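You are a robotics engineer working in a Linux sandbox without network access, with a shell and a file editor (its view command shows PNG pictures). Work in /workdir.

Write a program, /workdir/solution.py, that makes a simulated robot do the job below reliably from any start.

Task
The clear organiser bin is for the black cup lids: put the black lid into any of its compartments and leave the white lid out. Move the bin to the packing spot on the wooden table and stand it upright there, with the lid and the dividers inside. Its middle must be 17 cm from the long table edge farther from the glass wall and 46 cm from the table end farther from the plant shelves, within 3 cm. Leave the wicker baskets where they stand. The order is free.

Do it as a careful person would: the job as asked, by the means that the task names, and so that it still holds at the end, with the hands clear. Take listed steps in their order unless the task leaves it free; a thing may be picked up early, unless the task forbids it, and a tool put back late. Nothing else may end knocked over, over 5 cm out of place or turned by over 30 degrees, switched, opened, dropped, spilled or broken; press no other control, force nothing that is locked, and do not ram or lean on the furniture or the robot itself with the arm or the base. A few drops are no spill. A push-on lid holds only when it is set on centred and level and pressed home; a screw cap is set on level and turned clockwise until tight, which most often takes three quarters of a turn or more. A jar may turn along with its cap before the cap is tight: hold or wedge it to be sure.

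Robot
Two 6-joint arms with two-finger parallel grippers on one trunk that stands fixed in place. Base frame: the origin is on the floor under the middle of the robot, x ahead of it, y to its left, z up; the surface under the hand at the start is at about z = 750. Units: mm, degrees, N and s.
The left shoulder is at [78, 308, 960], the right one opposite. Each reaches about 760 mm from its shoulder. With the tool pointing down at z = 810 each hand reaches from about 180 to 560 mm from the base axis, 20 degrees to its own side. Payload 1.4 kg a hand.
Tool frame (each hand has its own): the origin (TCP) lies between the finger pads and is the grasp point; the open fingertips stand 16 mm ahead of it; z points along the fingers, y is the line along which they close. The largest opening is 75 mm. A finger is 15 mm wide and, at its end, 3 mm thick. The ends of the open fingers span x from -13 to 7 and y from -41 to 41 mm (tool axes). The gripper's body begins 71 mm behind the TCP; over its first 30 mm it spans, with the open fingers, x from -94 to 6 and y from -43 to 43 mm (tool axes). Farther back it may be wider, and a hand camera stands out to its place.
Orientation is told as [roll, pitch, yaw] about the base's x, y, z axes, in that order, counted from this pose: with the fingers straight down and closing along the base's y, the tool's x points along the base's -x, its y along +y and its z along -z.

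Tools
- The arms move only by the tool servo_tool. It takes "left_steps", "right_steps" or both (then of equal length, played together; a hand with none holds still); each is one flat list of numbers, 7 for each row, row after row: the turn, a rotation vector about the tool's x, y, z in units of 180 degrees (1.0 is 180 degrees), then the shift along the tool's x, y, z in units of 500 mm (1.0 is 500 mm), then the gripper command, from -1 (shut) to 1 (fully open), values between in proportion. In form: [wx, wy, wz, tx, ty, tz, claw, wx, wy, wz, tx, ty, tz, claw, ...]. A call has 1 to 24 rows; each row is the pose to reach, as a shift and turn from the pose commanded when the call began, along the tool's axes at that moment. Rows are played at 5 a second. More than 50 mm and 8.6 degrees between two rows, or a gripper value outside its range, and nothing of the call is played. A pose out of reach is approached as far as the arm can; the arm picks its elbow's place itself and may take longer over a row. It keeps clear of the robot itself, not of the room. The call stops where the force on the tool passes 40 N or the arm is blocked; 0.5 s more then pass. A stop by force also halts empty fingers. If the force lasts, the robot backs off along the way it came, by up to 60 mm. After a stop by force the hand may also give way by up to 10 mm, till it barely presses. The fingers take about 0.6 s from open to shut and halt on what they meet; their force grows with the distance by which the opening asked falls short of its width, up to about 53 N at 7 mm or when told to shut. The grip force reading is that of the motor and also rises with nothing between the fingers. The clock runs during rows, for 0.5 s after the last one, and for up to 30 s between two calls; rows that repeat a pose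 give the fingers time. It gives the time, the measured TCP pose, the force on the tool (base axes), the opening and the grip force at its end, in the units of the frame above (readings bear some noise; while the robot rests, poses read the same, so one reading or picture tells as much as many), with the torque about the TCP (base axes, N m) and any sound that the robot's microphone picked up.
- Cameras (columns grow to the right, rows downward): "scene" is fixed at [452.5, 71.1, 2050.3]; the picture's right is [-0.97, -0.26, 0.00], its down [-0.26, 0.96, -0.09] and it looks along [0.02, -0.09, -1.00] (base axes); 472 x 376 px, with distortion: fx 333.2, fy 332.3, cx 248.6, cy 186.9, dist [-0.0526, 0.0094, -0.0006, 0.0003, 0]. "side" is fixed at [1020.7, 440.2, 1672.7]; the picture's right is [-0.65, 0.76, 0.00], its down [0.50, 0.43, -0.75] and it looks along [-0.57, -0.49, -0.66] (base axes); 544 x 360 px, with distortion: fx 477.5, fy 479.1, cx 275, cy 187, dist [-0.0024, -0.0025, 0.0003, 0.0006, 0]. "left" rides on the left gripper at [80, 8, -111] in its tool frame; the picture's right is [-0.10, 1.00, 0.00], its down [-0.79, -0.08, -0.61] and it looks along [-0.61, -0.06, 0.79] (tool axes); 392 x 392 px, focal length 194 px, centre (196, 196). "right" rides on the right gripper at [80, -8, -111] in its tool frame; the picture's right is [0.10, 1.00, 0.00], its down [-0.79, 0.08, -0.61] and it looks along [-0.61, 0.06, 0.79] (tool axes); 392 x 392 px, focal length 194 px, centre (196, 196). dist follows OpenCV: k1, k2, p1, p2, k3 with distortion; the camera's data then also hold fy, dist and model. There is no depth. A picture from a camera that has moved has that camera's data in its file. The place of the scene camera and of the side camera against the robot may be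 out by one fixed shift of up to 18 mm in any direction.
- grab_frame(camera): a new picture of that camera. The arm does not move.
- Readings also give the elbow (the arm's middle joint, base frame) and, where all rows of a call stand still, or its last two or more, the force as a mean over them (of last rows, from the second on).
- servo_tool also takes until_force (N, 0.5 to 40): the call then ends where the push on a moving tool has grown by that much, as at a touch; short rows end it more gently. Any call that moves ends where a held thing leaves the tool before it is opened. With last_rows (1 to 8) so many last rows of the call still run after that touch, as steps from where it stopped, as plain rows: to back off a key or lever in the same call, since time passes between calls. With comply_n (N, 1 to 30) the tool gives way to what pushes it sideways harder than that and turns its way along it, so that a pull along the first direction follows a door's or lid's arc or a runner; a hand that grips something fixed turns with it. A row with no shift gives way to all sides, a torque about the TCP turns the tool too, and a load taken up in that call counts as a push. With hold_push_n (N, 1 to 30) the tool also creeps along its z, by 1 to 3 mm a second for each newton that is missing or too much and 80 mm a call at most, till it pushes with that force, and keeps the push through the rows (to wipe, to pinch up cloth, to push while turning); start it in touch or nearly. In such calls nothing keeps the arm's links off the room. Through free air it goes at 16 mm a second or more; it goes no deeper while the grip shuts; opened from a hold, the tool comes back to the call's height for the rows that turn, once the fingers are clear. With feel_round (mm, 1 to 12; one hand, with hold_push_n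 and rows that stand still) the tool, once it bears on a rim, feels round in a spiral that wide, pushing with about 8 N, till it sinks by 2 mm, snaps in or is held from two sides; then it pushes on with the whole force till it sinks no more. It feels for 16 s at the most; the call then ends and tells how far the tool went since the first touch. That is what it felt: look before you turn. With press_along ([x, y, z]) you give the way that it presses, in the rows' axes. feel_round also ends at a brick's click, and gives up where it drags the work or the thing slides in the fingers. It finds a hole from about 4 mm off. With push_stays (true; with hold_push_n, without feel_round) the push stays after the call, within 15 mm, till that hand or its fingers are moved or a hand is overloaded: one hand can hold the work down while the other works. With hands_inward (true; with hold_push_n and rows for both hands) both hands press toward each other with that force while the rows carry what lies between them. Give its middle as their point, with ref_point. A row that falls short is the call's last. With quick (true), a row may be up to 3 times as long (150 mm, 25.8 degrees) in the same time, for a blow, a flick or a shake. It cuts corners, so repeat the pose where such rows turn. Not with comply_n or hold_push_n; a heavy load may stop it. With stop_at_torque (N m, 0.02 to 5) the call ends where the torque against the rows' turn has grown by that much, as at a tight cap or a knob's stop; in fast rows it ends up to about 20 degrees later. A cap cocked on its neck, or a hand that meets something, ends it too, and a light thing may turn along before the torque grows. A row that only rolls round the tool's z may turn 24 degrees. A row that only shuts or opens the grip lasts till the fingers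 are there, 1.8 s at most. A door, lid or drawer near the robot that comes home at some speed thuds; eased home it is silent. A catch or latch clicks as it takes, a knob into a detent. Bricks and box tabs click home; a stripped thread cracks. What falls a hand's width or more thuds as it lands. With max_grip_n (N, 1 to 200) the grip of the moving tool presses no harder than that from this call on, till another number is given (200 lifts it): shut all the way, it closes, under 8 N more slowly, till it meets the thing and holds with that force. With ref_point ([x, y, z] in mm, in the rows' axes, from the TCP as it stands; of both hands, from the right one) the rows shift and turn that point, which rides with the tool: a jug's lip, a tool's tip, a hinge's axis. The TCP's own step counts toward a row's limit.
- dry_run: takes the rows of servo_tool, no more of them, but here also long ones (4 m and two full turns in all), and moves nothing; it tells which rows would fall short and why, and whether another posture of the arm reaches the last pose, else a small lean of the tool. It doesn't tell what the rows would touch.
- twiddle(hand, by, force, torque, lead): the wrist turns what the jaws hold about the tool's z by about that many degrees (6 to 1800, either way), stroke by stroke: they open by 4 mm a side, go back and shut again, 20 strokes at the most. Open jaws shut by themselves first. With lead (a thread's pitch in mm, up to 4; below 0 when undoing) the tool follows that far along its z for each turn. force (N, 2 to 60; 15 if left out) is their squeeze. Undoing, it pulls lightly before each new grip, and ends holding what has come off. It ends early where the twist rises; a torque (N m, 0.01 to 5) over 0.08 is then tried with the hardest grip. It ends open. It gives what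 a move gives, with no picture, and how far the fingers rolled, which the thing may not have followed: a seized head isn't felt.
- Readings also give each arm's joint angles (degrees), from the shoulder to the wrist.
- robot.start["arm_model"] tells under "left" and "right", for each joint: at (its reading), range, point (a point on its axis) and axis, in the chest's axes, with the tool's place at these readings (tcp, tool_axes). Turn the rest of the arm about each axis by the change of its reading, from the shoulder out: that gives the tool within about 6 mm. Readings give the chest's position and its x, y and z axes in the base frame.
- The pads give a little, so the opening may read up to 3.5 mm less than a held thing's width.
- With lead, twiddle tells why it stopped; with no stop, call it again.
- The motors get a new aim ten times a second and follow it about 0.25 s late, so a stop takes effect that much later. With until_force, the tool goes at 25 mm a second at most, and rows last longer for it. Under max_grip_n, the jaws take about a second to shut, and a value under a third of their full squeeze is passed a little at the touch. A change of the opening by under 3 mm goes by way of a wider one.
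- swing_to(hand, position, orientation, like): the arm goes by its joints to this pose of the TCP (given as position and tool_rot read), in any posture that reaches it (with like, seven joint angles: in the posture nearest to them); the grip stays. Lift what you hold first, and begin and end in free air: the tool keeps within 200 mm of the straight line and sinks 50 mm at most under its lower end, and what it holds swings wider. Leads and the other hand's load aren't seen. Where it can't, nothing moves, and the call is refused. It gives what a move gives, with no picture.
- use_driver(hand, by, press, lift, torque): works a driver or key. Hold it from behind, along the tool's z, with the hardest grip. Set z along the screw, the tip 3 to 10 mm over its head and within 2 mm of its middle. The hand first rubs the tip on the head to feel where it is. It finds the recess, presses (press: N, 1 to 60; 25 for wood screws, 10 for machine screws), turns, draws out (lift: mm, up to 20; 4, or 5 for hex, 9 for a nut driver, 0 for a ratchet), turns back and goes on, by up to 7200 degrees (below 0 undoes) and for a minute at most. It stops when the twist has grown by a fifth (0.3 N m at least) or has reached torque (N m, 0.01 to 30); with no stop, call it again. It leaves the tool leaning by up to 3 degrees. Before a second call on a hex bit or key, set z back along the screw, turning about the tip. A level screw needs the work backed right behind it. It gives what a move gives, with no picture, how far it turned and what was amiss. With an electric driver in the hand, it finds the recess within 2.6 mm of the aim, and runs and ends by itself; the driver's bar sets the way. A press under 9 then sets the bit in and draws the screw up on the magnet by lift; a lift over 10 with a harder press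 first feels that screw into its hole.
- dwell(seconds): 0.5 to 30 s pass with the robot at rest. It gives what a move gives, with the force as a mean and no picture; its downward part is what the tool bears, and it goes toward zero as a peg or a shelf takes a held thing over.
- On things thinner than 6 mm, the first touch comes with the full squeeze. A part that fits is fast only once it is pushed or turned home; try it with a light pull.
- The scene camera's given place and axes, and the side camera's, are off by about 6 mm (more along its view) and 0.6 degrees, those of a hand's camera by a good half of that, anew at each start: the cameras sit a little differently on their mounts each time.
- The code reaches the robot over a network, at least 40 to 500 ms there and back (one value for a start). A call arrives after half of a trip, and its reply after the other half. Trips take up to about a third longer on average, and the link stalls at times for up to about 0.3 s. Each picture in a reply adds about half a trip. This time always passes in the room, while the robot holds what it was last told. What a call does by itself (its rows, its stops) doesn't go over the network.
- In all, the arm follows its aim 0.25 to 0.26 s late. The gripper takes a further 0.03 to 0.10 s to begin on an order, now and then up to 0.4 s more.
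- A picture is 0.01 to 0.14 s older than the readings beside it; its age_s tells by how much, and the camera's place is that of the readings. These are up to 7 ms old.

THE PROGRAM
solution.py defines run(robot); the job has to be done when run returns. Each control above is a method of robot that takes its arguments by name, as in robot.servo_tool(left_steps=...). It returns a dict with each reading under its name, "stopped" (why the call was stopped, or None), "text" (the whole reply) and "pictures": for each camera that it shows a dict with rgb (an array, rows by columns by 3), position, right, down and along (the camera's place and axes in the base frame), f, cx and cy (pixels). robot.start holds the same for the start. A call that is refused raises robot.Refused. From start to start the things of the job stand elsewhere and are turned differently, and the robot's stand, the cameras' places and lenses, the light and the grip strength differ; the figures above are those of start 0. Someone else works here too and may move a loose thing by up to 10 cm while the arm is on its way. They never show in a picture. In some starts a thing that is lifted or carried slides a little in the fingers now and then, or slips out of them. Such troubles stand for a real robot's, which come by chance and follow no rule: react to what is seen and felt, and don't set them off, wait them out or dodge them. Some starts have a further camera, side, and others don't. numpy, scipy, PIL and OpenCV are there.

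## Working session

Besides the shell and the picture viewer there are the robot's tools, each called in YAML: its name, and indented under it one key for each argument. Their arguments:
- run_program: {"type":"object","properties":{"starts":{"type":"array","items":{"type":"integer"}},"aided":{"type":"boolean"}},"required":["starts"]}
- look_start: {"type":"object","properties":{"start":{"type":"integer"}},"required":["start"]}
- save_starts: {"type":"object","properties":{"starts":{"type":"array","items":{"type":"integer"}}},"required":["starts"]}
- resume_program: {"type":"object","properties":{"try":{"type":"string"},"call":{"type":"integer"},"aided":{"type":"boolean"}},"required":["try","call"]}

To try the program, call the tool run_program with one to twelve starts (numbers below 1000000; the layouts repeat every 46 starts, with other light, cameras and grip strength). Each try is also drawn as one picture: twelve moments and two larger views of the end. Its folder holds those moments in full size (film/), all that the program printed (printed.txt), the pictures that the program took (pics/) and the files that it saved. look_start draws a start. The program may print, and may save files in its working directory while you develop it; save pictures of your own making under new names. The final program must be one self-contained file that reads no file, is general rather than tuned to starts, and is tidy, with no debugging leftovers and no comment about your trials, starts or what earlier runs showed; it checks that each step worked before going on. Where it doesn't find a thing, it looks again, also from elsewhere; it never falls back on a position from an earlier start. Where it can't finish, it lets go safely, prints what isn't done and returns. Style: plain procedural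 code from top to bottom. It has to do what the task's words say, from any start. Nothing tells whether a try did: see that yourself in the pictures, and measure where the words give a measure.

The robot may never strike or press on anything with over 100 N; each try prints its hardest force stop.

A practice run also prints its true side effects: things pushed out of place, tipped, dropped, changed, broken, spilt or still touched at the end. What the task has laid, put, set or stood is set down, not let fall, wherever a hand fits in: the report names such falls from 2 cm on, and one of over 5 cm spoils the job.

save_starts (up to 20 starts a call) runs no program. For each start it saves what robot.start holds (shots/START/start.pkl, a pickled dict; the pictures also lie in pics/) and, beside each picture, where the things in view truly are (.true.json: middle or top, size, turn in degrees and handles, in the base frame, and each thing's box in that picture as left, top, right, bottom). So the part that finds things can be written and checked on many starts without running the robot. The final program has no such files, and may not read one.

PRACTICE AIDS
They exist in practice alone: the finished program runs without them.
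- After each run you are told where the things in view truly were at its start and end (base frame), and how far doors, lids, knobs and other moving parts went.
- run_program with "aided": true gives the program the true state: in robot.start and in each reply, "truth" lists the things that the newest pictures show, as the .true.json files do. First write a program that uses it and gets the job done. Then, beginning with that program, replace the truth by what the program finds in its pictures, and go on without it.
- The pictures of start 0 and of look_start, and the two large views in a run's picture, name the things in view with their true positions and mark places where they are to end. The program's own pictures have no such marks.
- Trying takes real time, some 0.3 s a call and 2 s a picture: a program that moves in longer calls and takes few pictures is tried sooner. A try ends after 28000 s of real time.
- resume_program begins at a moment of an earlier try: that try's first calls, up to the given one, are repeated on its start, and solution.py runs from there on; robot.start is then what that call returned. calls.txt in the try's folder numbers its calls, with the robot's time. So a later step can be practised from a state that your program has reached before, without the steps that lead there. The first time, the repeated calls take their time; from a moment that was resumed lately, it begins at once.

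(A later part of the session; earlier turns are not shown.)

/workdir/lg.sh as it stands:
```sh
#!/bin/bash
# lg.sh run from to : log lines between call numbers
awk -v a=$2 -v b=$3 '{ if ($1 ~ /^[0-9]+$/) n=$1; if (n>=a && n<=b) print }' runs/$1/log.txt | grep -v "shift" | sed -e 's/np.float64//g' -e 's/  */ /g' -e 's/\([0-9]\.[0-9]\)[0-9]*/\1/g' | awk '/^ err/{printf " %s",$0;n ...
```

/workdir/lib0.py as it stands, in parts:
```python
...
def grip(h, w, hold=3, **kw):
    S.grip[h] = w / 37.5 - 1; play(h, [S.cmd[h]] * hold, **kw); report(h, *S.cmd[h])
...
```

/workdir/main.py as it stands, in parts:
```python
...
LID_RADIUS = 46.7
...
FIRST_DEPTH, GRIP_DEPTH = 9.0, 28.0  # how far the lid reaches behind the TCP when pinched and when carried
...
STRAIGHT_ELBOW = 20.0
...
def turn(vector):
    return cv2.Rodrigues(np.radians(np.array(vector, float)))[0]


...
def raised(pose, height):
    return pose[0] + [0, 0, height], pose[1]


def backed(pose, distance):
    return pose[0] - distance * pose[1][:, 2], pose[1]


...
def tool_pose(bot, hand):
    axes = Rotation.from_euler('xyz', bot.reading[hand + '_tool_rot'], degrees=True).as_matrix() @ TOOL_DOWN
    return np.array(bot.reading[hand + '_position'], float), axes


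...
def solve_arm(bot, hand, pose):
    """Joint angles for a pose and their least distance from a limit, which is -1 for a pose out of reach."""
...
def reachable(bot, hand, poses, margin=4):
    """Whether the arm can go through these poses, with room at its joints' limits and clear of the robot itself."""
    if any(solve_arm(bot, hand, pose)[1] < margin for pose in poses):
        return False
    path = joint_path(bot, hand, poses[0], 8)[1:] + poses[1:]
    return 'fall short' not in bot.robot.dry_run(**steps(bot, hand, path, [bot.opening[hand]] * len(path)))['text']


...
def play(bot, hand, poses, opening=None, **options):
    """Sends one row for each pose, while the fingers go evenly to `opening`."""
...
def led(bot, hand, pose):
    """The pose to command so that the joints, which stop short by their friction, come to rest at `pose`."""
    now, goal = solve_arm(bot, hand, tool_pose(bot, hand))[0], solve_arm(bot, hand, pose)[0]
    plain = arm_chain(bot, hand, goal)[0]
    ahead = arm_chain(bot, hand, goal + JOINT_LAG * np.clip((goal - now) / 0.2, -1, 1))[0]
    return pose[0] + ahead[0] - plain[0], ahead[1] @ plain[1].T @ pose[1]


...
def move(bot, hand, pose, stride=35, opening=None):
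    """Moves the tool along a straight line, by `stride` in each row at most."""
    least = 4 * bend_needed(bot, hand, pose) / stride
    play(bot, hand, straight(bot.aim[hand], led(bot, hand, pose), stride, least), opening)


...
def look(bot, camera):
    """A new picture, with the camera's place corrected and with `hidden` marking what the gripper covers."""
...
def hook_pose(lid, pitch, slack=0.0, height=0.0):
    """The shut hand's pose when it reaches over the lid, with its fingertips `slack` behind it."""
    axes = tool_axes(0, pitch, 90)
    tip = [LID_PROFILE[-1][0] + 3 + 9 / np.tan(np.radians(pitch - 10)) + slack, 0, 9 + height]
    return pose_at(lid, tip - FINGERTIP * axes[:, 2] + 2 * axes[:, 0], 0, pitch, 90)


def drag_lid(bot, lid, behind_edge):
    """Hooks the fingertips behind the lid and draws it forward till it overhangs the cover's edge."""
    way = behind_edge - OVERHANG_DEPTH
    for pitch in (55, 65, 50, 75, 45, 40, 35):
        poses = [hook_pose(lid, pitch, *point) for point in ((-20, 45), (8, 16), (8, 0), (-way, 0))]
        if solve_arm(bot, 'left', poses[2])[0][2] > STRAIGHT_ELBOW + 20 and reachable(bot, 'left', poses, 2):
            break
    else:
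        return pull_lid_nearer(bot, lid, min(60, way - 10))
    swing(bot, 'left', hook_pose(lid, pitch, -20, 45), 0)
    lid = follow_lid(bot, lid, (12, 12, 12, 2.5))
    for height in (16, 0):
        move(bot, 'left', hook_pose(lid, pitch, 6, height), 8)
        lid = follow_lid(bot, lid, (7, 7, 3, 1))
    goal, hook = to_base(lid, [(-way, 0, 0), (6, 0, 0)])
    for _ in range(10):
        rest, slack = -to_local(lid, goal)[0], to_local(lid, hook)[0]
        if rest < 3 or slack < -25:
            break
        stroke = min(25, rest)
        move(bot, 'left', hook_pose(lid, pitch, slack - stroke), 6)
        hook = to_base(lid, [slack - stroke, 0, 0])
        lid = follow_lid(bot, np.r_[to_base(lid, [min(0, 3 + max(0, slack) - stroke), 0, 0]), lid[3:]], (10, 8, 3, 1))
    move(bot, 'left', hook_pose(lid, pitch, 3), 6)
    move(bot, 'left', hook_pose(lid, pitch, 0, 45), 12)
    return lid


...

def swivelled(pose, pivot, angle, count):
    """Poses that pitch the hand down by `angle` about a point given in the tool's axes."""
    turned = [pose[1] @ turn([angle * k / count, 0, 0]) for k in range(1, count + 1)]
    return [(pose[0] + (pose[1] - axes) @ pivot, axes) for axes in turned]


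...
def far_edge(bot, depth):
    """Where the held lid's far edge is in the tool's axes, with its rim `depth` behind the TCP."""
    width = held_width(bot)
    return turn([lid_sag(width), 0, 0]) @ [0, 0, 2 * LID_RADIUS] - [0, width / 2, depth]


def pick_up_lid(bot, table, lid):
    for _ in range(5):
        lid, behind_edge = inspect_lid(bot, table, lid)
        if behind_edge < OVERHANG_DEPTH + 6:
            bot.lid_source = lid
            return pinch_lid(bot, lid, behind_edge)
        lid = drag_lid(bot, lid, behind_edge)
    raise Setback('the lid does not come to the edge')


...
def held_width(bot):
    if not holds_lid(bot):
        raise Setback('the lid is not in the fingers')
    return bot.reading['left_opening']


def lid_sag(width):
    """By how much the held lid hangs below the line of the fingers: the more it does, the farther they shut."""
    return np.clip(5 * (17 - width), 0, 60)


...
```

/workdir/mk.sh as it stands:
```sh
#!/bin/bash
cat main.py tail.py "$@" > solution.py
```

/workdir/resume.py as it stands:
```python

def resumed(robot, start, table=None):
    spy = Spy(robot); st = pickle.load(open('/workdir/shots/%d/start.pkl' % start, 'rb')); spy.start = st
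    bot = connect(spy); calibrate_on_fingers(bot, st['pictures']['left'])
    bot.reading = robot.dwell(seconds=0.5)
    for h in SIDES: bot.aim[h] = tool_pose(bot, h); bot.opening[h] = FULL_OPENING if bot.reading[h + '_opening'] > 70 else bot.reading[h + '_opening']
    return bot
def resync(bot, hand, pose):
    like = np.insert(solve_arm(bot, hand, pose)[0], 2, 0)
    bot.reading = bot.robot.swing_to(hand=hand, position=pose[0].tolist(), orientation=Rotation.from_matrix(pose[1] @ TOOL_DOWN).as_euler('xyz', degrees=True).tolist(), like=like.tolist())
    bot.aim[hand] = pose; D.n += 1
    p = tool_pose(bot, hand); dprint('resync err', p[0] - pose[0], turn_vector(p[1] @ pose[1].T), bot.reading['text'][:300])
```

run_program:
  starts: [3,4,5,9,12,13,14,8]
  aided: true

```text
start 3: the program ran to its end; ended at 139 s after 95 calls; force stops 0; side effects: none; picture: runs/029_start3/film.png
truly, at the start (base frame, mm): cup lid middle [620.0, 170.0, 863.0], turned -90.0 degrees; clear organiser bin middle [524.0, -177.0, 838.0], turned -90.0 degrees; wooden table top [720.0, 0.0, 750.0], turned -90.0 degrees; short divider middle [522.0, -237.0, 818.0], turned 0.0 degrees; long divider middle [519.0, -177.0, 818.0], turned -90.0 degrees; short divider middle [522.0, -117.0, 818.0], turned 0.0 degrees; cup lid middle [470.0, 557.0, 759.0], turned -90.0 degrees; large basket lid middle [700.0, 250.0, 849.0], turned -90.0 degrees; large lidded basket middle [700.0, 250.0, 797.0], turned -90.0 degrees
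truly, at the end (base frame, mm): cup lid middle [384.0, -114.0, 763.0], turned -98.0 degrees; clear organiser bin middle [452.0, -242.0, 838.0], turned -89.0 degrees; wooden table top [720.0, 0.0, 750.0], turned -90.0 degrees; cup lid middle [470.0, 557.0, 759.0], turned -90.0 degrees
Done: the bin stands on its spot with the black lid in it.

start 4: the program ran to its end; ended at 150 s after 90 calls; force stops 0; side effects: none; picture: runs/029_start4/film.png
truly, at the start (base frame, mm): cup lid middle [570.0, 270.0, 863.0], turned -90.0 degrees; clear organiser bin middle [629.0, -243.0, 838.0], turned -90.0 degrees; wooden table top [670.0, 100.0, 750.0], turned -90.0 degrees; cup lid middle [420.0, 343.0, 759.0], turned -90.0 degrees; short divider middle [627.0, -303.0, 818.0], turned 0.0 degrees; long divider middle [624.0, -243.0, 818.0], turned -90.0 degrees; large basket lid middle [650.0, 350.0, 849.0], turned -90.0 degrees; short divider middle [627.0, -183.0, 818.0], turned 0.0 degrees; large lidded basket middle [650.0, 350.0, 797.0], turned -90.0 degrees
truly, at the end (base frame, mm): cup lid middle [343.0, -13.0, 763.0], turned -105.0 degrees; clear organiser bin middle [405.0, -146.0, 838.0], turned -91.0 degrees; wooden table top [670.0, 100.0, 750.0], turned -90.0 degrees
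Done: the bin stands on its spot with the black lid in it.

start 5: the program ran to its end; ended at 202 s after 115 calls; force stops 0; side effects: none; picture: runs/029_start5/film.png
truly, at the start (base frame, mm): cup lid middle [620.0, 170.0, 863.0], turned -90.0 degrees; clear organiser bin middle [492.0, -169.0, 838.0], turned -90.0 degrees; wooden table top [720.0, 0.0, 750.0], turned -90.0 degrees; short divider middle [490.0, -229.0, 818.0], turned 0.0 degrees; cup lid middle [470.0, 383.0, 759.0], turned -90.0 degrees; long divider middle [487.0, -169.0, 818.0], turned -90.0 degrees; short divider middle [490.0, -109.0, 818.0], turned 0.0 degrees; large basket lid middle [700.0, 250.0, 849.0], turned -90.0 degrees; large lidded basket middle [700.0, 250.0, 797.0], turned -90.0 degrees
truly, at the end (base frame, mm): cup lid middle [385.0, -116.0, 763.0], turned -98.0 degrees; clear organiser bin middle [453.0, -245.0, 838.0], turned -89.0 degrees; wooden table top [720.0, 0.0, 750.0], turned -90.0 degrees; paper cup middle [400.0, 830.0, 805.0], turned -80.0 degrees
Setback: a pose is out of reach of the left hand
Setback: a pose is out of reach of the left hand
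Done: the bin stands on its spot with the black lid in it.

start 9: the program ran to its end; ended at 143 s after 93 calls; force stops 0; side effects: none; picture: runs/029_start9/film.png
truly, at the start (base frame, mm): cup lid middle [212.0, 594.0, 863.0], turned -45.0 degrees; clear organiser bin middle [587.0, 8.0, 838.0], turned -45.0 degrees; wooden table top [403.0, 544.0, 750.0], turned -45.0 degrees; short divider middle [544.0, 49.0, 818.0], turned 45.0 degrees; long divider middle [584.0, 4.0, 818.0], turned -45.0 degrees; short divider middle [629.0, -36.0, 818.0], turned 45.0 degrees; large basket lid middle [212.0, 707.0, 849.0], turned -45.0 degrees
truly, at the end (base frame, mm): cup lid middle [322.0, 154.0, 763.0], turned -90.0 degrees; clear organiser bin middle [384.0, 179.0, 838.0], turned -62.0 degrees; wooden table top [403.0, 544.0, 750.0], turned -45.0 degrees; cup lid middle [28.0, 566.0, 759.0], turned -45.0 degrees; large basket lid middle [212.0, 707.0, 849.0], turned -45.0 degrees; large lidded basket middle [212.0, 707.0, 797.0], turned -45.0 degrees
Done: the bin stands on its spot with the black lid in it.

start 12: the program ran to its end; ended at 125 s after 92 calls; force stops 0; side effects: none; picture: runs/029_start12/film.png
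truly, at the start (base frame, mm): cup lid middle [520.0, 220.0, 863.0], turned -90.0 degrees; clear organiser bin middle [595.0, -125.0, 838.0], turned -90.0 degrees; wooden table top [620.0, 50.0, 750.0], turned -90.0 degrees; large basket lid middle [600.0, 300.0, 849.0], turned -90.0 degrees; large lidded basket middle [600.0, 300.0, 797.0], turned -90.0 degrees; short divider middle [593.0, -185.0, 818.0], turned 0.0 degrees; long divider middle [590.0, -125.0, 818.0], turned -90.0 degrees; cup lid middle [370.0, 566.0, 759.0], turned -90.0 degrees; short divider middle [593.0, -65.0, 818.0], turned 0.0 degrees
truly, at the end (base frame, mm): cup lid middle [288.0, -61.0, 763.0], turned -91.0 degrees; clear organiser bin middle [355.0, -192.0, 838.0], turned -90.0 degrees; wooden table top [620.0, 50.0, 750.0], turned -90.0 degrees
Done: the bin stands on its spot with the black lid in it.

start 13: the program ran to its end; ended at 207 s after 114 calls; force stops 0; side effects: none; picture: runs/029_start13/film.png
truly, at the start (base frame, mm): cup lid middle [620.0, 270.0, 863.0], turned -90.0 degrees; clear organiser bin middle [538.0, -100.0, 838.0], turned -90.0 degrees; short divider middle [536.0, -160.0, 818.0], turned 0.0 degrees; long divider middle [533.0, -100.0, 818.0], turned -90.0 degrees; cup lid middle [434.0, 520.0, 759.0], turned -90.0 degrees; short divider middle [536.0, -40.0, 818.0], turned 0.0 degrees; large basket lid middle [700.0, 350.0, 849.0], turned -90.0 degrees; large lidded basket middle [700.0, 350.0, 797.0], turned -90.0 degrees
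truly, at the end (base frame, mm): cup lid middle [384.0, -15.0, 763.0], turned -100.0 degrees; clear organiser bin middle [452.0, -144.0, 838.0], turned -90.0 degrees; wooden table top [720.0, 100.0, 750.0], turned -90.0 degrees; cup lid middle [434.0, 520.0, 759.0], turned -90.0 degrees
Setback: the lid is not where it was
Done: the bin stands on its spot with the black lid in it.

start 14: the program ran to its end; ended at 259 s after 127 calls; force stops 0; side effects: black lid was dropped, not set down; cup lid was let fall 14 cm into its place; picture: runs/029_start14/film.png
truly, at the start (base frame, mm): cup lid middle [570.0, 170.0, 863.0], turned -90.0 degrees; clear organiser bin middle [608.0, -270.0, 838.0], turned -90.0 degrees; wooden table top [670.0, 0.0, 750.0], turned -90.0 degrees; long divider middle [603.0, -270.0, 818.0], turned -90.0 degrees; short divider middle [606.0, -330.0, 818.0], turned 0.0 degrees; short divider middle [606.0, -210.0, 818.0], turned 0.0 degrees; cup lid middle [420.0, 513.0, 759.0], turned -90.0 degrees; large basket lid middle [650.0, 250.0, 849.0], turned -90.0 degrees; large lidded basket middle [650.0, 250.0, 797.0], turned -90.0 degrees
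truly, at the end (base frame, mm): cup lid middle [442.0, 176.0, 759.0], turned -76.0 degrees; clear organiser bin middle [394.0, -244.0, 838.0], turned -89.0 degrees; wooden table top [670.0, 0.0, 750.0], turned -90.0 degrees; cup lid middle [420.0, 513.0, 759.0], turned -90.0 degrees; short divider middle [394.0, -304.0, 818.0], turned 1.0 degrees
Setback: the left hand stopped: stopped in row 8 (left hand): the held thing left the tool; the commanded pose is now the measured one
Setback: the left hand does not see the basket's edge
Setback: the left hand does not see the basket's edge
Setback: the left hand does not see the basket's edge
Setback: the left hand does not see the basket's edge
Setback: the left hand does not see the basket's edge
Setback: the left hand does not see the basket's edge
Setback: the left hand does not see the basket's edge
Setback: the left hand does not see the basket's edge
Setback: the left hand does not see the basket's edge
Not done: the black lid is not in the bin

start 8: the program ran to its end; ended at 143 s after 92 calls; force stops 0; side effects: none; picture: runs/029_start8/film.png
truly, at the start (base frame, mm): cup lid middle [620.0, 220.0, 863.0], turned -90.0 degrees; clear organiser bin middle [642.0, -361.0, 838.0], turned -90.0 degrees; wooden table top [720.0, 50.0, 750.0], turned -90.0 degrees; cup lid middle [470.0, 328.0, 759.0], turned -90.0 degrees; short divider middle [640.0, -301.0, 818.0], turned 0.0 degrees; long divider middle [637.0, -361.0, 818.0], turned -90.0 degrees; short divider middle [640.0, -421.0, 818.0], turned 0.0 degrees; large basket lid middle [700.0, 300.0, 849.0], turned -90.0 degrees; large lidded basket middle [700.0, 300.0, 797.0], turned -90.0 degrees
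truly, at the end (base frame, mm): cup lid middle [390.0, -60.0, 763.0], turned -110.0 degrees; clear organiser bin middle [451.0, -194.0, 838.0], turned -92.0 degrees; wooden table top [720.0, 50.0, 750.0], turned -90.0 degrees
Done: the bin stands on its spot with the black lid in it.
```

```bash
cd /workdir && ./lg.sh 029_start14 55 84 | cut -c1-175 | grep -v "fit_lid"; ./lg.sh 029_start5 27 62 | cut -c1-175 | grep -v "fit_bin\|find_lid"
```

```text
 56 85s swing left 5 p [476.7, 172.1, 991.4] F [7.1, -2.8, 2.2] open 74.9 0.0 q [ 27 15 92 45 103 -62]   err [ 0.5 -0.4 -3.2] [-0.1 0.1 -0.1]
 TRUE black [556.0, 175.0, 863.0] yaw -90.0 tilt 0 [853.0, 872.0]
 57 find_lid [553.8 166.4 870. 0. 0. -0.8]
 57 find_cover_edge ((14.0), (3.2))
 58 choose_grip namespace(azimuth=0, pitch=20, inset=(21.0))
 59 88s swing left 8 p [495.8, 159.5, 952.9] F [2.1, -0.6, 1.6] open 74.9 0.0 q [ 34 15 131 -31 124 -73]   err [ 2.5 -0.3 -2.5] [-0.1 0.5 0.3]
 61 90s move left 3 p [484.6, 164.2, 903.9] F [-0.8, 1.4, 2.9] open 74.9 0.0 q [ 34 23 139 -50 124 -73]   err [-2.6 0.2 1.8] [-0.1 -0.1 -0.1]
 63 93s move left 5 p [515.0, 167.3, 896.5] F [-1.9, 0.7, 3.1] open 74.9 0.1 q [ 31 29 133 -51 121 -74]   err [-0.4 -1.2 2.3] [-0.1 -0.1 0.1]
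 65 95s move left 4 p [530.2, 171.5, 891.6] F [-3.8, 1.0, 2.4] open 74.9 0.1 q [ 29 32 130 -52 120 -75]   err [ 0.4 -1.8 1.3] [-0.4 -0.3 0.2]
 66 98s pinch_lid left 10 p [526.4, 174.7, 893.3] F [0.0, -0.2, -1.9] open 28.0 0.1 q [ 29 30 131 -51 119 -75] 
 67 100s set_fingers left 4 p [529.3, 174.2, 902.2] F [-0.5, 0.0, -1.5] open 17.5 27.2 q [ 29 30 131 -52 119 -76] 
 69 103s deepen_grip left 8 p [568.6, 179.7, 952.0] F [-0.2, -0.2, 0.9] open 0.1 0.1 q [ 21 31 79 37 99 -68] stopped in row 8 (left hand): the held thing left the tool; the co
Setback: the left hand stopped: stopped in row 8 (left hand): the held thing left the tool; the commanded pose is now the measured one
 71 105s move left 3 p [568.0, 180.2, 997.2] F [-2.1, 0.0, -2.1] open 0.1 0.1 q [ 21 31 69 47 99 -68]   err [-0.6 0.5 -2.8] [ 0.1 0.2 -0. ]
 72 110s swing left 23 p [143.2, 590.6, 1017.8] F [1.8, 2.1, 0.4] open 75.0 0.0 q [-74 3 92 70 90 0]   err [ 1.2 1.8 -2.2] [ 0. 0.4 -0.2]
 73 swing_to left [ 0.6 1.5 -2. ]
 TRUE black [442.0, 176.0, 759.0] yaw -76.0 tilt 0 [750.0, 769.0]
 74 fit_bin [ 388.8 -260.6 750.7 -0. 0. 0.4]
 74 find_lid [437.6 156. 750. 0. 0. -0.8]
 76 120s swing left 24 p [358.4, 157.6, 991.7] F [3.9, -2.6, 2.0] open 75.0 0.1 q [ 41 -3 111 49 108 -54]   err [0.8 0.4 0.1] [-0.2 0.7 0.5]
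 77 find_lid [445.6 151.9 750. 0. 0. -0.8]
 77 find_cover_edge None
Setback: the left hand does not see the basket's edge
 78 127s swing left 24 p [142.6, 588.8, 1019.6] F [1.6, 0.6, 1.5] open 75.0 0.0 q [-74 2 92 70 90 0]   err [ 0.6 0. -0.4] [ 0.1 0.3 -0.4]
 79 swing_to left [ 0.6 -0.1 -0.4]
 80 fit_bin [ 388.8 -260.7 750.7 -0. 0. 0.4]
 80 find_lid [437.6 156. 750. 0. 0. -0.8]
 82 136s swing left 24 p [356.9, 155.0, 988.0] F [-0.3, 1.0, -0.6] open 75.0 0.0 q [ 41 -3 112 48 108 -53]   err [-0.7 -2.2 -3.6] [-0.2 0.6 0.5]
 83 find_lid [445.6 151.9 750. 0. 0. -0.8]
 83 find_cover_edge None
Setback: the left hand does not see the basket's edge
 84 143s swing left 24 p [143.5, 585.9, 1021.2] F [0.7, 0.1, 0.9] open 75.0 0.2 q [-74 2 93 70 90 0]   err [ 1.5 -2.9 1.2] [ 0.2 0.3 -0.3]


 27 43s set_fingers right 4 p [323.2, -251.3, 808.8] F [0.5, 0.8, -0.1] open 40.0 0.0 q [ 20 12 134 30 91 -73] 
 28 45s move right 4 p [319.0, -251.8, 867.7] F [-0.9, -0.2, -3.6] open 40.0 0.0 q [ 20 3 128 46 91 -73]   err [-0.4 -0.2 -1. ] [-0.1 0.3 0. ]
 30 47s move right 6 p [319.2, -251.9, 998.2] F [-1.4, -0.6, -3.5] open 40.0 0.0 q [ 20 -3 103 76 91 -73]   err [ 0.2 -0.1 -1.8] [ 0.1 -0.1 0.1]
 31 53s swing right 24 p [135.4, -586.8, 1018.8] F [0.3, 2.5, -1.1] open 73.9 0.1 q [-75 2 93 70 90 0]   err [-1.5 3.2 -1.2] [0.3 0.3 0.2]
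 32 swing_to right [-1.5 3.2 -1.1]
 TRUE clear organiser bin [453.0, -245.0, 838.0] yaw -89.0 tilt 0 [750.0, 926.0]
 35 63s swing left 24 p [535.5, 168.8, 994.2] F [4.2, -1.5, 1.7] open 74.9 0.1 q [ 24 27 74 50 101 -69]   err [0.7 0.2 2.6] [-0.4 -0.2 0. ]
 36 fit_lid [617.6 180.8 828.2 0.7 2.7 -0.1]
 36 find_cover_edge ((28.0), (2.8))
 38 67s swing left 6 p [638.4, 182.3, 896.4] F [-11.7, 3.5, -0.5] open 0.0 39.2 q [ 19 53 54 42 102 -72]   err [-3.5 -0.7 2.2] [-0.1 0.3 -0.1]
 39 fit_lid [623.3 177.6 839.2 0.9 3.5 2.9]
 40 72s move left 13 p [669.0, 182.6, 867.5] F [1.2, 0.3, 0.3] open 0.0 39.2 q [ 18 70 28 54 102 -73]   err [-3.7 1.2 -6.9] [0.4 1.4 0.1]
 42 dwell [672.3, 181.8, 866.5] [135.5, -587.5, 1019.5]
 43 fit_lid [630.4 174.8 843.7 1. 3.6 2.9]
Setback: a pose is out of reach of the left hand
 45 77s move left 6 p [670.7, 181.0, 987.4] F [-3.5, 2.2, -5.1] open 0.0 38.9 q [ 18 45 59 29 104 -74]   err [ -1.6 -0.8 -12.6] [0.2 1.2 0.1]
 46 84s swing left 24 p [180.9, 608.1, 1017.0] F [2.9, 5.4, 1.9] open 69.3 0.0 q [-67 6 89 67 92 -6] 
 47 85s swing left 2 p [139.5, 592.1, 1018.4] F [1.8, 3.7, 2.3] open 75.2 0.0 q [-74 3 92 70 90 0]   err [ 1.1 2.5 -1.6] [ 0. 0.5 -0.2]
 48 swing_to left [ 0.7 2.6 -1.7]
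 TRUE black [618.0, 170.0, 863.0] yaw -90.0 tilt 0 [853.0, 872.0]
 51 95s swing left 24 p [531.3, 169.8, 992.9] F [-3.5, 3.0, -2.2] open 75.2 0.1 q [ 24 27 75 51 101 -69]   err [-3.5 1.2 1.3] [-0.5 0.5 0. ]
 52 fit_lid [616.3 181.4 827.7 0.6 3. -0.1]
 52 find_cover_edge ((26.0), (2.8))
 54 99s swing left 6 p [636.0, 183.5, 895.5] F [-10.5, 3.6, -1.8] open 0.0 38.4 q [ 19 53 55 43 102 -72]   err [-5. -0.3 1.8] [ 0.1 0.6 -0. ]
 55 fit_lid [621.5 178. 838.7 0.8 3.7 2.9]
 56 104s move left 12 p [668.8, 182.4, 869.9] F [6.8, -2.1, 0.2] open 0.0 39.1 q [ 18 69 29 53 102 -73]   err [-2.3 0.6 -3.8] [0.4 0.9 0.1]
 57 fit_lid [622.4 177.8 838.6 0.9 3.7 2.9]
 58 106s move left 3 p [676.0, 180.0, 867.5] F [-4.0, 0.7, -0.1] open 0.0 39.0 q [ 18 67 35 46 102 -73]   err [ 5.1 -1.8 9.9] [-0.5 -2. 0.1]
 60 dwell [672.6, 181.3, 863.6] [135.8, -588.4, 1020.0]
 61 fit_lid [626.5 175.4 842.7 1. 3.9 2.9]
 62 110s move left 2 p [668.2, 179.6, 862.3] F [-4.6, 2.5, -0.4] open 0.0 38.6 q [ 18 66 38 46 102 -72]   err [2.1 0.6 0.1] [-0.1 -0.7 -0. ]
```

```bash
cd /workdir && cat > x6.py <<'EOF'

def run(robot):
    bot = resumed(robot, 14); bot.opening['left'] = 0
    look(bot, 'left')
    ups = swivelled(raised(tool_pose(bot, 'left'), 3), far_edge(bot, FIRST_DEPTH), 40, 8)
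    try:
        for k in range(8):
            play(bot, 'left', [led(bot, 'left', ups[k])]); look(bot, 'left')
    except Setback as s: look(bot, 'left')
EOF
./mk.sh resume.py x6.py; sed -n 66,70p runs/029_start14/calls.txt
```

```text
66 97.9 s servo_tool
67 99.8 s servo_tool
68 100.1 s dry_run
69 103.3 s servo_tool
70 103.5 s dry_run
```

resume_program:
  try: "029_start14"
  call: 67
  aided: true

```text
start 14: the program ran to its end; ended at 110 s after 18 calls; force stops 0; side effects: black lid is still touched; picture: runs/030_start14/film.png
truly, at the start (base frame, mm): cup lid middle [570.0, 170.0, 863.0], turned -90.0 degrees; clear organiser bin middle [608.0, -270.0, 838.0], turned -90.0 degrees; wooden table top [670.0, 0.0, 750.0], turned -90.0 degrees; long divider middle [603.0, -270.0, 818.0], turned -90.0 degrees; short divider middle [606.0, -330.0, 818.0], turned 0.0 degrees; short divider middle [606.0, -210.0, 818.0], turned 0.0 degrees; cup lid middle [420.0, 513.0, 759.0], turned -90.0 degrees; large basket lid middle [650.0, 250.0, 849.0], turned -90.0 degrees; large lidded basket middle [650.0, 250.0, 797.0], turned -90.0 degrees
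truly, at the end (base frame, mm): cup lid middle [586.0, 179.0, 908.0], turned -89.0 degrees; clear organiser bin middle [394.0, -244.0, 838.0], turned -89.0 degrees; wooden table top [670.0, 0.0, 750.0], turned -90.0 degrees; large basket lid middle [651.0, 250.0, 849.0], turned -90.0 degrees; large lidded basket middle [650.0, 250.0, 797.0], turned -90.0 degrees; cup lid middle [420.0, 513.0, 759.0], turned -90.0 degrees; short divider middle [392.0, -184.0, 818.0], turned 1.0 degrees; short divider middle [394.0, -304.0, 818.0], turned 1.0 degrees
```

```bash
cd /workdir && ./lg.sh 030_start14 0 84 | cut -c1-150 | grep -v "basket\|bin"
```

```text
 TRUE black [570.0, 173.0, 878.0] yaw -89.0 tilt 19 [852.0, 903.0]
 2 101s run left 1 p [533.3, 174.8, 910.3] F [1.3, -0.9, -3.3] open 17.6 26.8 q [ 28 25 128 -38 117 -73] 
 TRUE black [572.0, 174.0, 882.0] yaw -89.0 tilt 25 [852.0, 912.0]
 4 102s run left 1 p [537.1, 175.1, 915.8] F [0.3, 0.3, -2.9] open 17.9 26.7 q [ 27 23 123 -26 115 -71] 
 TRUE black [573.0, 174.0, 885.0] yaw -89.0 tilt 31 [852.0, 919.0]
 6 103s run left 1 p [541.5, 177.3, 921.0] F [-1.7, 0.9, -1.9] open 17.9 26.6 q [ 26 22 118 -14 112 -70] 
 TRUE black [574.0, 177.0, 889.0] yaw -89.0 tilt 36 [852.0, 925.0]
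 8 104s run left 1 p [544.9, 178.8, 926.3] F [-2.9, -0.1, -2.0] open 17.9 26.9 q [ 25 22 112 -3 109 -69] 
 TRUE black [575.0, 178.0, 892.0] yaw -89.0 tilt 41 [853.0, 932.0]
 10 106s run left 1 p [551.7, 178.8, 937.3] F [-8.0, 2.9, -0.6] open 17.9 26.7 q [ 24 22 105 7 106 -68] 
 TRUE black [579.0, 178.0, 902.0] yaw -89.0 tilt 46 [860.0, 944.0]
 12 107s run left 1 p [555.5, 180.8, 939.0] F [-5.6, 2.5, -1.2] open 17.9 26.4 q [ 22 24 98 17 104 -68] 
 TRUE black [580.0, 180.0, 903.0] yaw -89.0 tilt 51 [858.0, 947.0]
 14 108s run left 1 p [562.2, 180.6, 943.7] F [-7.1, 3.1, -1.5] open 17.9 26.7 q [ 22 28 89 27 102 -68] 
 TRUE black [584.0, 179.0, 906.0] yaw -89.0 tilt 56 [860.0, 952.0]
 16 109s run left 1 p [567.8, 180.6, 945.8] F [-11.2, 3.2, -2.2] open 17.9 26.9 q [ 20 32 79 37 99 -68] 
 TRUE black [586.0, 179.0, 908.0] yaw -89.0 tilt 61 [860.0, 956.0]
```

```bash
cd /workdir && python - <<'EOF'
s=open('main.py').read()
def rep(a,b,n=1):
    global s
    assert s.count(a)==n,(a,s.count(a)); s=s.replace(a,b)
a=s.index("def swivelled("); b=s.index("def pick_up_lid(")
s=s[:a]+'''def swivelled(bot, depth, angle, sink):
    """Poses that pitch the hand down by `angle` about the held lid's far edge, while it sinks by `sink`."""
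    (position, axes), width = tool_pose(bot, 'left'), held_width(bot)
    far_edge = turn([lid_sag(width), 0, 0]) @ [0, 0, 2 * LID_RADIUS] - [0, width / 2, depth]
    turned = [(share, axes @ turn([share * angle, 0, 0])) for share in np.arange(1, 11) / 10]
    return [(position + (axes - new_axes) @ far_edge - [0, 0, share * sink], new_axes) for share, new_axes in turned]


def deepen_grip(bot, grip):
    """Stands the pinched lid up on the cover, slides the loosened fingers down it, and lays it flatter again."""
    for pitch in (60, 66, 54, 48):
        upwards = swivelled(bot, FIRST_DEPTH, pitch - grip.pitch, 10)
        deep = backed(upwards[-1], -10)
        if reachable(bot, 'left', upwards[1::2] + [deep], 2):
            play(bot, 'left', [led(bot, 'left', pose) for pose in upwards])
            set_fingers(bot, 'left', 24)
            move(bot, 'left', deep, 4)
            set_fingers(bot, 'left', 0)
            play(bot, 'left', swivelled(bot, GRIP_DEPTH, grip.pitch - pitch, 0))
            return


'''+s[b:]
rep("if solve_arm(bot, 'left', poses[2])[0][2] > STRAIGHT_ELBOW + 20 and reachable","if solve_arm(bot, 'left', hook_pose(lid, pitch, 42))[1] >= 0 and reachable")
open('main.py','w').write(s)
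EOF
cat > dbg.py <<'EOF'

_sf = set_fingers
def set_fingers(bot, hand, *a, **k):
    r = _sf(bot, hand, *a, **k)
    if hand == 'left': look(bot, hand)
    return r
_ll = lay_lid_down
def lay_lid_down(bot, stand):
    look(bot, 'left'); _ll(bot, stand); look(bot, 'left')
EOF
./mk.sh dbg.py; ./lg.sh 029_start3 33 60 | cut -c1-150 | grep -v "fit_bin\|find_lid"; for s in 3 9 12; do grep -A9 "choose_compartment" runs/029_start$s/log.txt | tail -0; done
```

```text
 33 47s move right 4 p [317.0, -251.3, 865.6] F [2.6, -0.5, -3.2] open 39.6 0.1 q [ 21 6 126 47 92 -68]   err [-0.5 0.5 -1.3] [ 0. 0.1 -0. ]
 35 49s move right 6 p [315.8, -251.0, 997.7] F [-0.7, -0.6, -3.3] open 39.6 0.0 q [ 21 -1 102 78 92 -68]   err [-1.2 0.3 -2.3] [-0.1 0.2 0.1]
 36 54s swing right 23 p [136.5, -586.8, 1019.3] F [0.5, 3.2, -1.3] open 74.9 0.0 q [-75 2 93 71 90 0]   err [-0.9 2.9 -0.7] [0.3 0.4 0.6]
 37 swing_to right [-1.1 2.8 -0.7]
 TRUE clear organiser bin [453.0, -242.0, 838.0] yaw -89.0 tilt 0 [750.0, 926.0]
 40 63s swing left 24 p [519.2, 167.3, 991.5] F [-7.8, 4.8, -3.0] open 75.0 0.0 q [ 25 25 79 49 102 -68]   err [-0.9 -0.1 -0.1] [-0.4 0.4 0.2]
 41 fit_lid [619. 174.3 841.4 -0.7 1.7 -0.1]
 41 find_cover_edge ((28.0), (3.9))
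 43 67s swing left 6 p [639.2, 177.4, 908.9] F [-12.9, 3.6, -1.4] open 0.0 39.6 q [ 19 53 52 44 102 -70]   err [-3. -1.1 1.1] [0.2 0.2 0.1]
 44 fit_lid [619.9 172.9 847.2 -0.1 2.3 3.9]
 45 70s move left 9 p [667.5, 178.4, 887.0] F [2.3, -1.2, 0.7] open 0.0 38.7 q [ 18 64 36 49 102 -71]   err [-0.9 0.2 3.6] [-0.1 -0.3 0.1]
 46 fit_lid [620. 172.6 848.8 -0.1 2.2 3.9]
 47 72s move left 3 p [667.7, 177.7, 871.3] F [6.1, -1.9, 1.5] open 0.0 38.7 q [ 18 64 40 45 102 -71]   err [-0.1 -0.2 2.3] [-0.1 -0.2 -0. ]
 48 fit_lid [620. 172.1 849.2 -0.1 2.2 3.9]
 49 74s move left 6 p [657.7, 177.3, 867.2] F [7.6, -2.2, 0.9] open 0.0 39.1 q [ 19 60 48 41 102 -71]   err [ 0.8 0.7 -2.8] [-0. -0.2 -0.2]
 TRUE black [613.0, 171.0, 863.0] yaw -90.0 tilt 0 [853.0, 872.0]
 50 fit_lid [612.4 170.8 849.3 0. 2. 3.9]
 51 75s move left 2 p [653.9, 175.7, 867.3] F [-4.9, 2.5, -0.6] open 0.0 38.6 q [ 19 59 50 40 102 -70]   err [ 0.3 0.1 -2.6] [ 0. -0.1 0.1]
 TRUE black [609.0, 169.0, 863.0] yaw -89.0 tilt 0 [853.0, 872.0]
 52 fit_lid [608.8 169.5 849. 0.2 2. 3.9]
 53 77s move left 1 p [653.4, 175.0, 868.5] F [5.1, -0.2, -0.1] open 0.0 39.2 q [ 19 59 50 40 103 -70]   err [-0.2 0.6 -1.1] [ 0.1 -0.1 0.1]
 54 78s move left 5 p [651.3, 174.1, 911.2] F [-6.4, 2.7, -2.6] open 0.0 39.3 q [ 19 59 40 50 103 -70]   err [-0.9 0.1 -3.4] [ 0.2 0.4 -0.1]
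 56 80s swing left 6 p [538.5, 163.0, 986.3] F [8.3, -3.9, 1.6] open 74.4 0.0 q [ 25 32 67 55 103 -64]   err [ 4.6 -0.4 -3.9] [-0.2 0. -0.1]
 57 fit_lid [607.2 172.2 844.1 -0.6 1.6 -0.1]
 57 find_cover_edge ((17.0), (3.9))
 58 choose_grip namespace(azimuth=0, pitch=20, inset=(24.0))
 59 85s swing left 11 p [539.2, 166.2, 937.1] F [4.4, -3.2, -2.0] open 74.4 0.0 q [ 30 23 122 -29 120 -76]   err [ 1.9 -0.6 -4.9] [-0. 0.9 -0.3]
 60 fit_lid [612.6 169.1 844.2 -1.4 1.5 3.9]
```

run_program:
  starts: [14,5,1,6,10,15,29,32]
  aided: true

```text
start 14: the program ran to its end; ended at 176 s after 116 calls; force stops 0; side effects: none; picture: runs/031_start14/film.png
truly, at the start (base frame, mm): cup lid middle [570.0, 170.0, 863.0], turned -90.0 degrees; clear organiser bin middle [608.0, -270.0, 838.0], turned -90.0 degrees; wooden table top [670.0, 0.0, 750.0], turned -90.0 degrees; long divider middle [603.0, -270.0, 818.0], turned -90.0 degrees; short divider middle [606.0, -330.0, 818.0], turned 0.0 degrees; short divider middle [606.0, -210.0, 818.0], turned 0.0 degrees; cup lid middle [420.0, 513.0, 759.0], turned -90.0 degrees; large basket lid middle [650.0, 250.0, 849.0], turned -90.0 degrees; large lidded basket middle [650.0, 250.0, 797.0], turned -90.0 degrees
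truly, at the end (base frame, mm): cup lid middle [326.0, -126.0, 763.0], turned -109.0 degrees; clear organiser bin middle [395.0, -244.0, 838.0], turned -89.0 degrees; wooden table top [670.0, 0.0, 750.0], turned -90.0 degrees; cup lid middle [420.0, 513.0, 759.0], turned -90.0 degrees; short divider middle [395.0, -304.0, 818.0], turned 1.0 degrees
Setback: the lid is not where it was
Done: the bin stands on its spot with the black lid in it.

start 5: the program ran to its end; ended at 152 s after 98 calls; force stops 0; side effects: none; picture: runs/031_start5/film.png
truly, at the start (base frame, mm): cup lid middle [620.0, 170.0, 863.0], turned -90.0 degrees; clear organiser bin middle [492.0, -169.0, 838.0], turned -90.0 degrees; wooden table top [720.0, 0.0, 750.0], turned -90.0 degrees; short divider middle [490.0, -229.0, 818.0], turned 0.0 degrees; cup lid middle [470.0, 383.0, 759.0], turned -90.0 degrees; long divider middle [487.0, -169.0, 818.0], turned -90.0 degrees; short divider middle [490.0, -109.0, 818.0], turned 0.0 degrees; large basket lid middle [700.0, 250.0, 849.0], turned -90.0 degrees; large lidded basket middle [700.0, 250.0, 797.0], turned -90.0 degrees
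truly, at the end (base frame, mm): cup lid middle [382.0, -115.0, 763.0], turned -106.0 degrees; clear organiser bin middle [450.0, -244.0, 838.0], turned -89.0 degrees; wooden table top [720.0, 0.0, 750.0], turned -90.0 degrees; paper cup middle [400.0, 830.0, 805.0], turned -80.0 degrees
Done: the bin stands on its spot with the black lid in it.

start 1: the program ran to its end; ended at 127 s after 96 calls; force stops 0; side effects: none; picture: runs/031_start1/film.png
truly, at the start (base frame, mm): cup lid middle [283.0, 523.0, 863.0], turned -45.0 degrees; clear organiser bin middle [598.0, 76.0, 838.0], turned -45.0 degrees; wooden table top [474.0, 474.0, 750.0], turned -45.0 degrees; large basket lid middle [283.0, 636.0, 849.0], turned -45.0 degrees; large lidded basket middle [283.0, 636.0, 797.0], turned -45.0 degrees; cup lid middle [110.0, 484.0, 759.0], turned -45.0 degrees; short divider middle [639.0, 32.0, 818.0], turned 45.0 degrees; long divider middle [595.0, 73.0, 818.0], turned -45.0 degrees
truly, at the end (base frame, mm): cup lid middle [324.0, 148.0, 763.0], turned -107.0 degrees; clear organiser bin middle [457.0, 104.0, 838.0], turned -47.0 degrees; wooden table top [474.0, 474.0, 750.0], turned -45.0 degrees; cup lid middle [110.0, 484.0, 759.0], turned -45.0 degrees; large basket lid middle [283.0, 637.0, 849.0], turned -45.0 degrees; large lidded basket middle [283.0, 636.0, 797.0], turned -45.0 degrees
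Done: the bin stands on its spot with the black lid in it.

start 6: the program ran to its end; ended at 179 s after 111 calls; force stops 0; side effects: none; picture: runs/031_start6/film.png
truly, at the start (base frame, mm): cup lid middle [248.0, 558.0, 863.0], turned -45.0 degrees; clear organiser bin middle [510.0, 74.0, 838.0], turned -45.0 degrees; wooden table top [438.0, 509.0, 750.0], turned -45.0 degrees; large basket lid middle [247.0, 672.0, 849.0], turned -45.0 degrees; large lidded basket middle [247.0, 672.0, 797.0], turned -45.0 degrees; cup lid middle [-62.0, 602.0, 759.0], turned -45.0 degrees; short divider middle [551.0, 30.0, 818.0], turned 45.0 degrees; long divider middle [506.0, 71.0, 818.0], turned -45.0 degrees; short divider middle [466.0, 115.0, 818.0], turned 45.0 degrees
truly, at the end (base frame, mm): cup lid middle [295.0, 177.0, 763.0], turned -99.0 degrees; clear organiser bin middle [419.0, 138.0, 838.0], turned -48.0 degrees; wooden table top [438.0, 509.0, 750.0], turned -45.0 degrees; cup lid middle [-62.0, 602.0, 759.0], turned -45.0 degrees; large basket lid middle [247.0, 672.0, 849.0], turned -45.0 degrees; large lidded basket middle [247.0, 672.0, 797.0], turned -45.0 degrees
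Setback: the lid is not where it was
Done: the bin stands on its spot with the black lid in it.

start 10: the program ran to its end; ended at 179 s after 115 calls; force stops 0; side effects: none; picture: runs/031_start10/film.png
truly, at the start (base frame, mm): cup lid middle [620.0, 220.0, 863.0], turned -90.0 degrees; clear organiser bin middle [603.0, -89.0, 838.0], turned -90.0 degrees; wooden table top [720.0, 50.0, 750.0], turned -90.0 degrees; short divider middle [601.0, -149.0, 818.0], turned 0.0 degrees; long divider middle [598.0, -89.0, 818.0], turned -90.0 degrees; large basket lid middle [700.0, 300.0, 849.0], turned -90.0 degrees; large lidded basket middle [700.0, 300.0, 797.0], turned -90.0 degrees; short divider middle [601.0, -29.0, 818.0], turned 0.0 degrees; cup lid middle [470.0, 617.0, 759.0], turned -90.0 degrees
truly, at the end (base frame, mm): cup lid middle [374.0, -72.0, 763.0], turned -97.0 degrees; clear organiser bin middle [445.0, -195.0, 838.0], turned -88.0 degrees; wooden table top [720.0, 50.0, 750.0], turned -90.0 degrees; cup lid middle [470.0, 617.0, 759.0], turned -90.0 degrees; paper cup middle [400.0, 880.0, 805.0], turned -80.0 degrees
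Setback: the lid is not where it was
Done: the bin stands on its spot with the black lid in it.

start 15: the program ran to its end; ended at 165 s after 96 calls; force stops 0; side effects: none; picture: runs/031_start15/film.png
truly, at the start (base frame, mm): cup lid middle [620.0, 220.0, 863.0], turned -90.0 degrees; clear organiser bin middle [528.0, -375.0, 838.0], turned -90.0 degrees; wooden table top [720.0, 50.0, 750.0], turned -90.0 degrees; cup lid middle [470.0, 283.0, 759.0], turned -90.0 degrees; short divider middle [526.0, -315.0, 818.0], turned 0.0 degrees; long divider middle [523.0, -375.0, 818.0], turned -90.0 degrees; short divider middle [526.0, -435.0, 818.0], turned 0.0 degrees; large basket lid middle [700.0, 300.0, 849.0], turned -90.0 degrees; large lidded basket middle [700.0, 300.0, 797.0], turned -90.0 degrees
truly, at the end (base frame, mm): cup lid middle [396.0, -63.0, 763.0], turned -110.0 degrees; clear organiser bin middle [455.0, -196.0, 838.0], turned -93.0 degrees; wooden table top [720.0, 50.0, 750.0], turned -90.0 degrees; paper cup middle [400.0, 880.0, 805.0], turned -80.0 degrees
Done: the bin stands on its spot with the black lid in it.

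start 29: the program ran to its end; ended at 173 s after 118 calls; force stops 0; side effects: none; picture: runs/031_start29/film.png
truly, at the start (base frame, mm): cup lid middle [177.0, 559.0, 863.0], turned -45.0 degrees; clear organiser bin middle [571.0, 29.0, 838.0], turned -45.0 degrees; wooden table top [368.0, 509.0, 750.0], turned -45.0 degrees; short divider middle [527.0, 70.0, 818.0], turned 45.0 degrees; long divider middle [567.0, 25.0, 818.0], turned -45.0 degrees; short divider middle [612.0, -15.0, 818.0], turned 45.0 degrees; large basket lid middle [177.0, 672.0, 849.0], turned -45.0 degrees; cup lid middle [25.0, 498.0, 759.0], turned -45.0 degrees; large lidded basket middle [177.0, 672.0, 797.0], turned -45.0 degrees
truly, at the end (base frame, mm): cup lid middle [287.0, 116.0, 763.0], turned -152.0 degrees; clear organiser bin middle [348.0, 151.0, 838.0], turned -74.0 degrees; wooden table top [368.0, 509.0, 750.0], turned -45.0 degrees; cup lid middle [25.0, 498.0, 759.0], turned -45.0 degrees; large basket lid middle [179.0, 677.0, 849.0], turned -44.0 degrees; large lidded basket middle [177.0, 672.0, 797.0], turned -45.0 degrees
Setback: the lid is not where it was
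Done: the bin stands on its spot with the black lid in it.

start 32: the program ran to its end; ended at 134 s after 97 calls; force stops 0; side effects: none; picture: runs/031_start32/film.png
truly, at the start (base frame, mm): cup lid middle [247.0, 488.0, 863.0], turned -45.0 degrees; clear organiser bin middle [541.0, 122.0, 838.0], turned -45.0 degrees; wooden table top [438.0, 438.0, 750.0], turned -45.0 degrees; large basket lid middle [247.0, 601.0, 849.0], turned -45.0 degrees; large lidded basket middle [247.0, 601.0, 797.0], turned -45.0 degrees; cup lid middle [56.0, 467.0, 759.0], turned -45.0 degrees; short divider middle [582.0, 78.0, 818.0], turned 45.0 degrees; long divider middle [537.0, 119.0, 818.0], turned -45.0 degrees
truly, at the end (base frame, mm): cup lid middle [293.0, 115.0, 763.0], turned -105.0 degrees; clear organiser bin middle [426.0, 73.0, 838.0], turned -46.0 degrees; wooden table top [438.0, 438.0, 750.0], turned -45.0 degrees; cup lid middle [56.0, 467.0, 759.0], turned -45.0 degrees; large basket lid middle [248.0, 601.0, 849.0], turned -45.0 degrees; large lidded basket middle [248.0, 601.0, 797.0], turned -45.0 degrees
Done: the bin stands on its spot with the black lid in it.
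```

```bash
cd /workdir && ls && wc -l main.py && cat mk.sh && ls runs | tail -20
```

```text
dbg.py
dev.py
e1.py
e2.py
e3.py
e4.py
e5.py
edge_cases.pkl
lg.sh
lib0.py
main.py
main_v1.py
main_v2.py
main_v3.py
main_v4.py
mk.sh
mont.py
o.txt
pics
resume.py
runs
sets.py
shots
show.py
showg.py
solution.py
start0
summ.py
t1.py
t10.py
t11.py
t12.py
t13.py
t14.py
t15.py
t16.py
t17.py
t18.py
t19.py
t2.py
t20.py
t21.py
t22.py
t23.py
t24.py
t3.py
t30.py
t31.py
t32.py
t33.py
t34.py
t35.py
t36.py
t37.py
t38.py
t39.py
t4.py
t40.py
t41.py
t42.py
t43.py
t44.py
t5.py
t50.py
t51.py
t52.py
t53.py
t54.py
t55.py
t56.py
t57.py
t6.py
t60.py
t61.py
t62.py
t63.py
t64.py
t65.py
t66.py
t67.py
t7.py
t8.py
t9.py
tail.py
util.py
v
vis0.py
vis1.py
x1.py
x2.py
x3.py
x4.py
x5.py
x6.py
xc.py
1029 main.py
#!/bin/bash
cat main.py tail.py "$@" > solution.py
028_start12
028_start14
028_start9
029_start12
029_start13
029_start14
029_start3
029_start4
029_start5
029_start8
029_start9
030_start14
031_start1
031_start10
031_start14
031_start15
031_start29
031_start32
031_start5
031_start6
```

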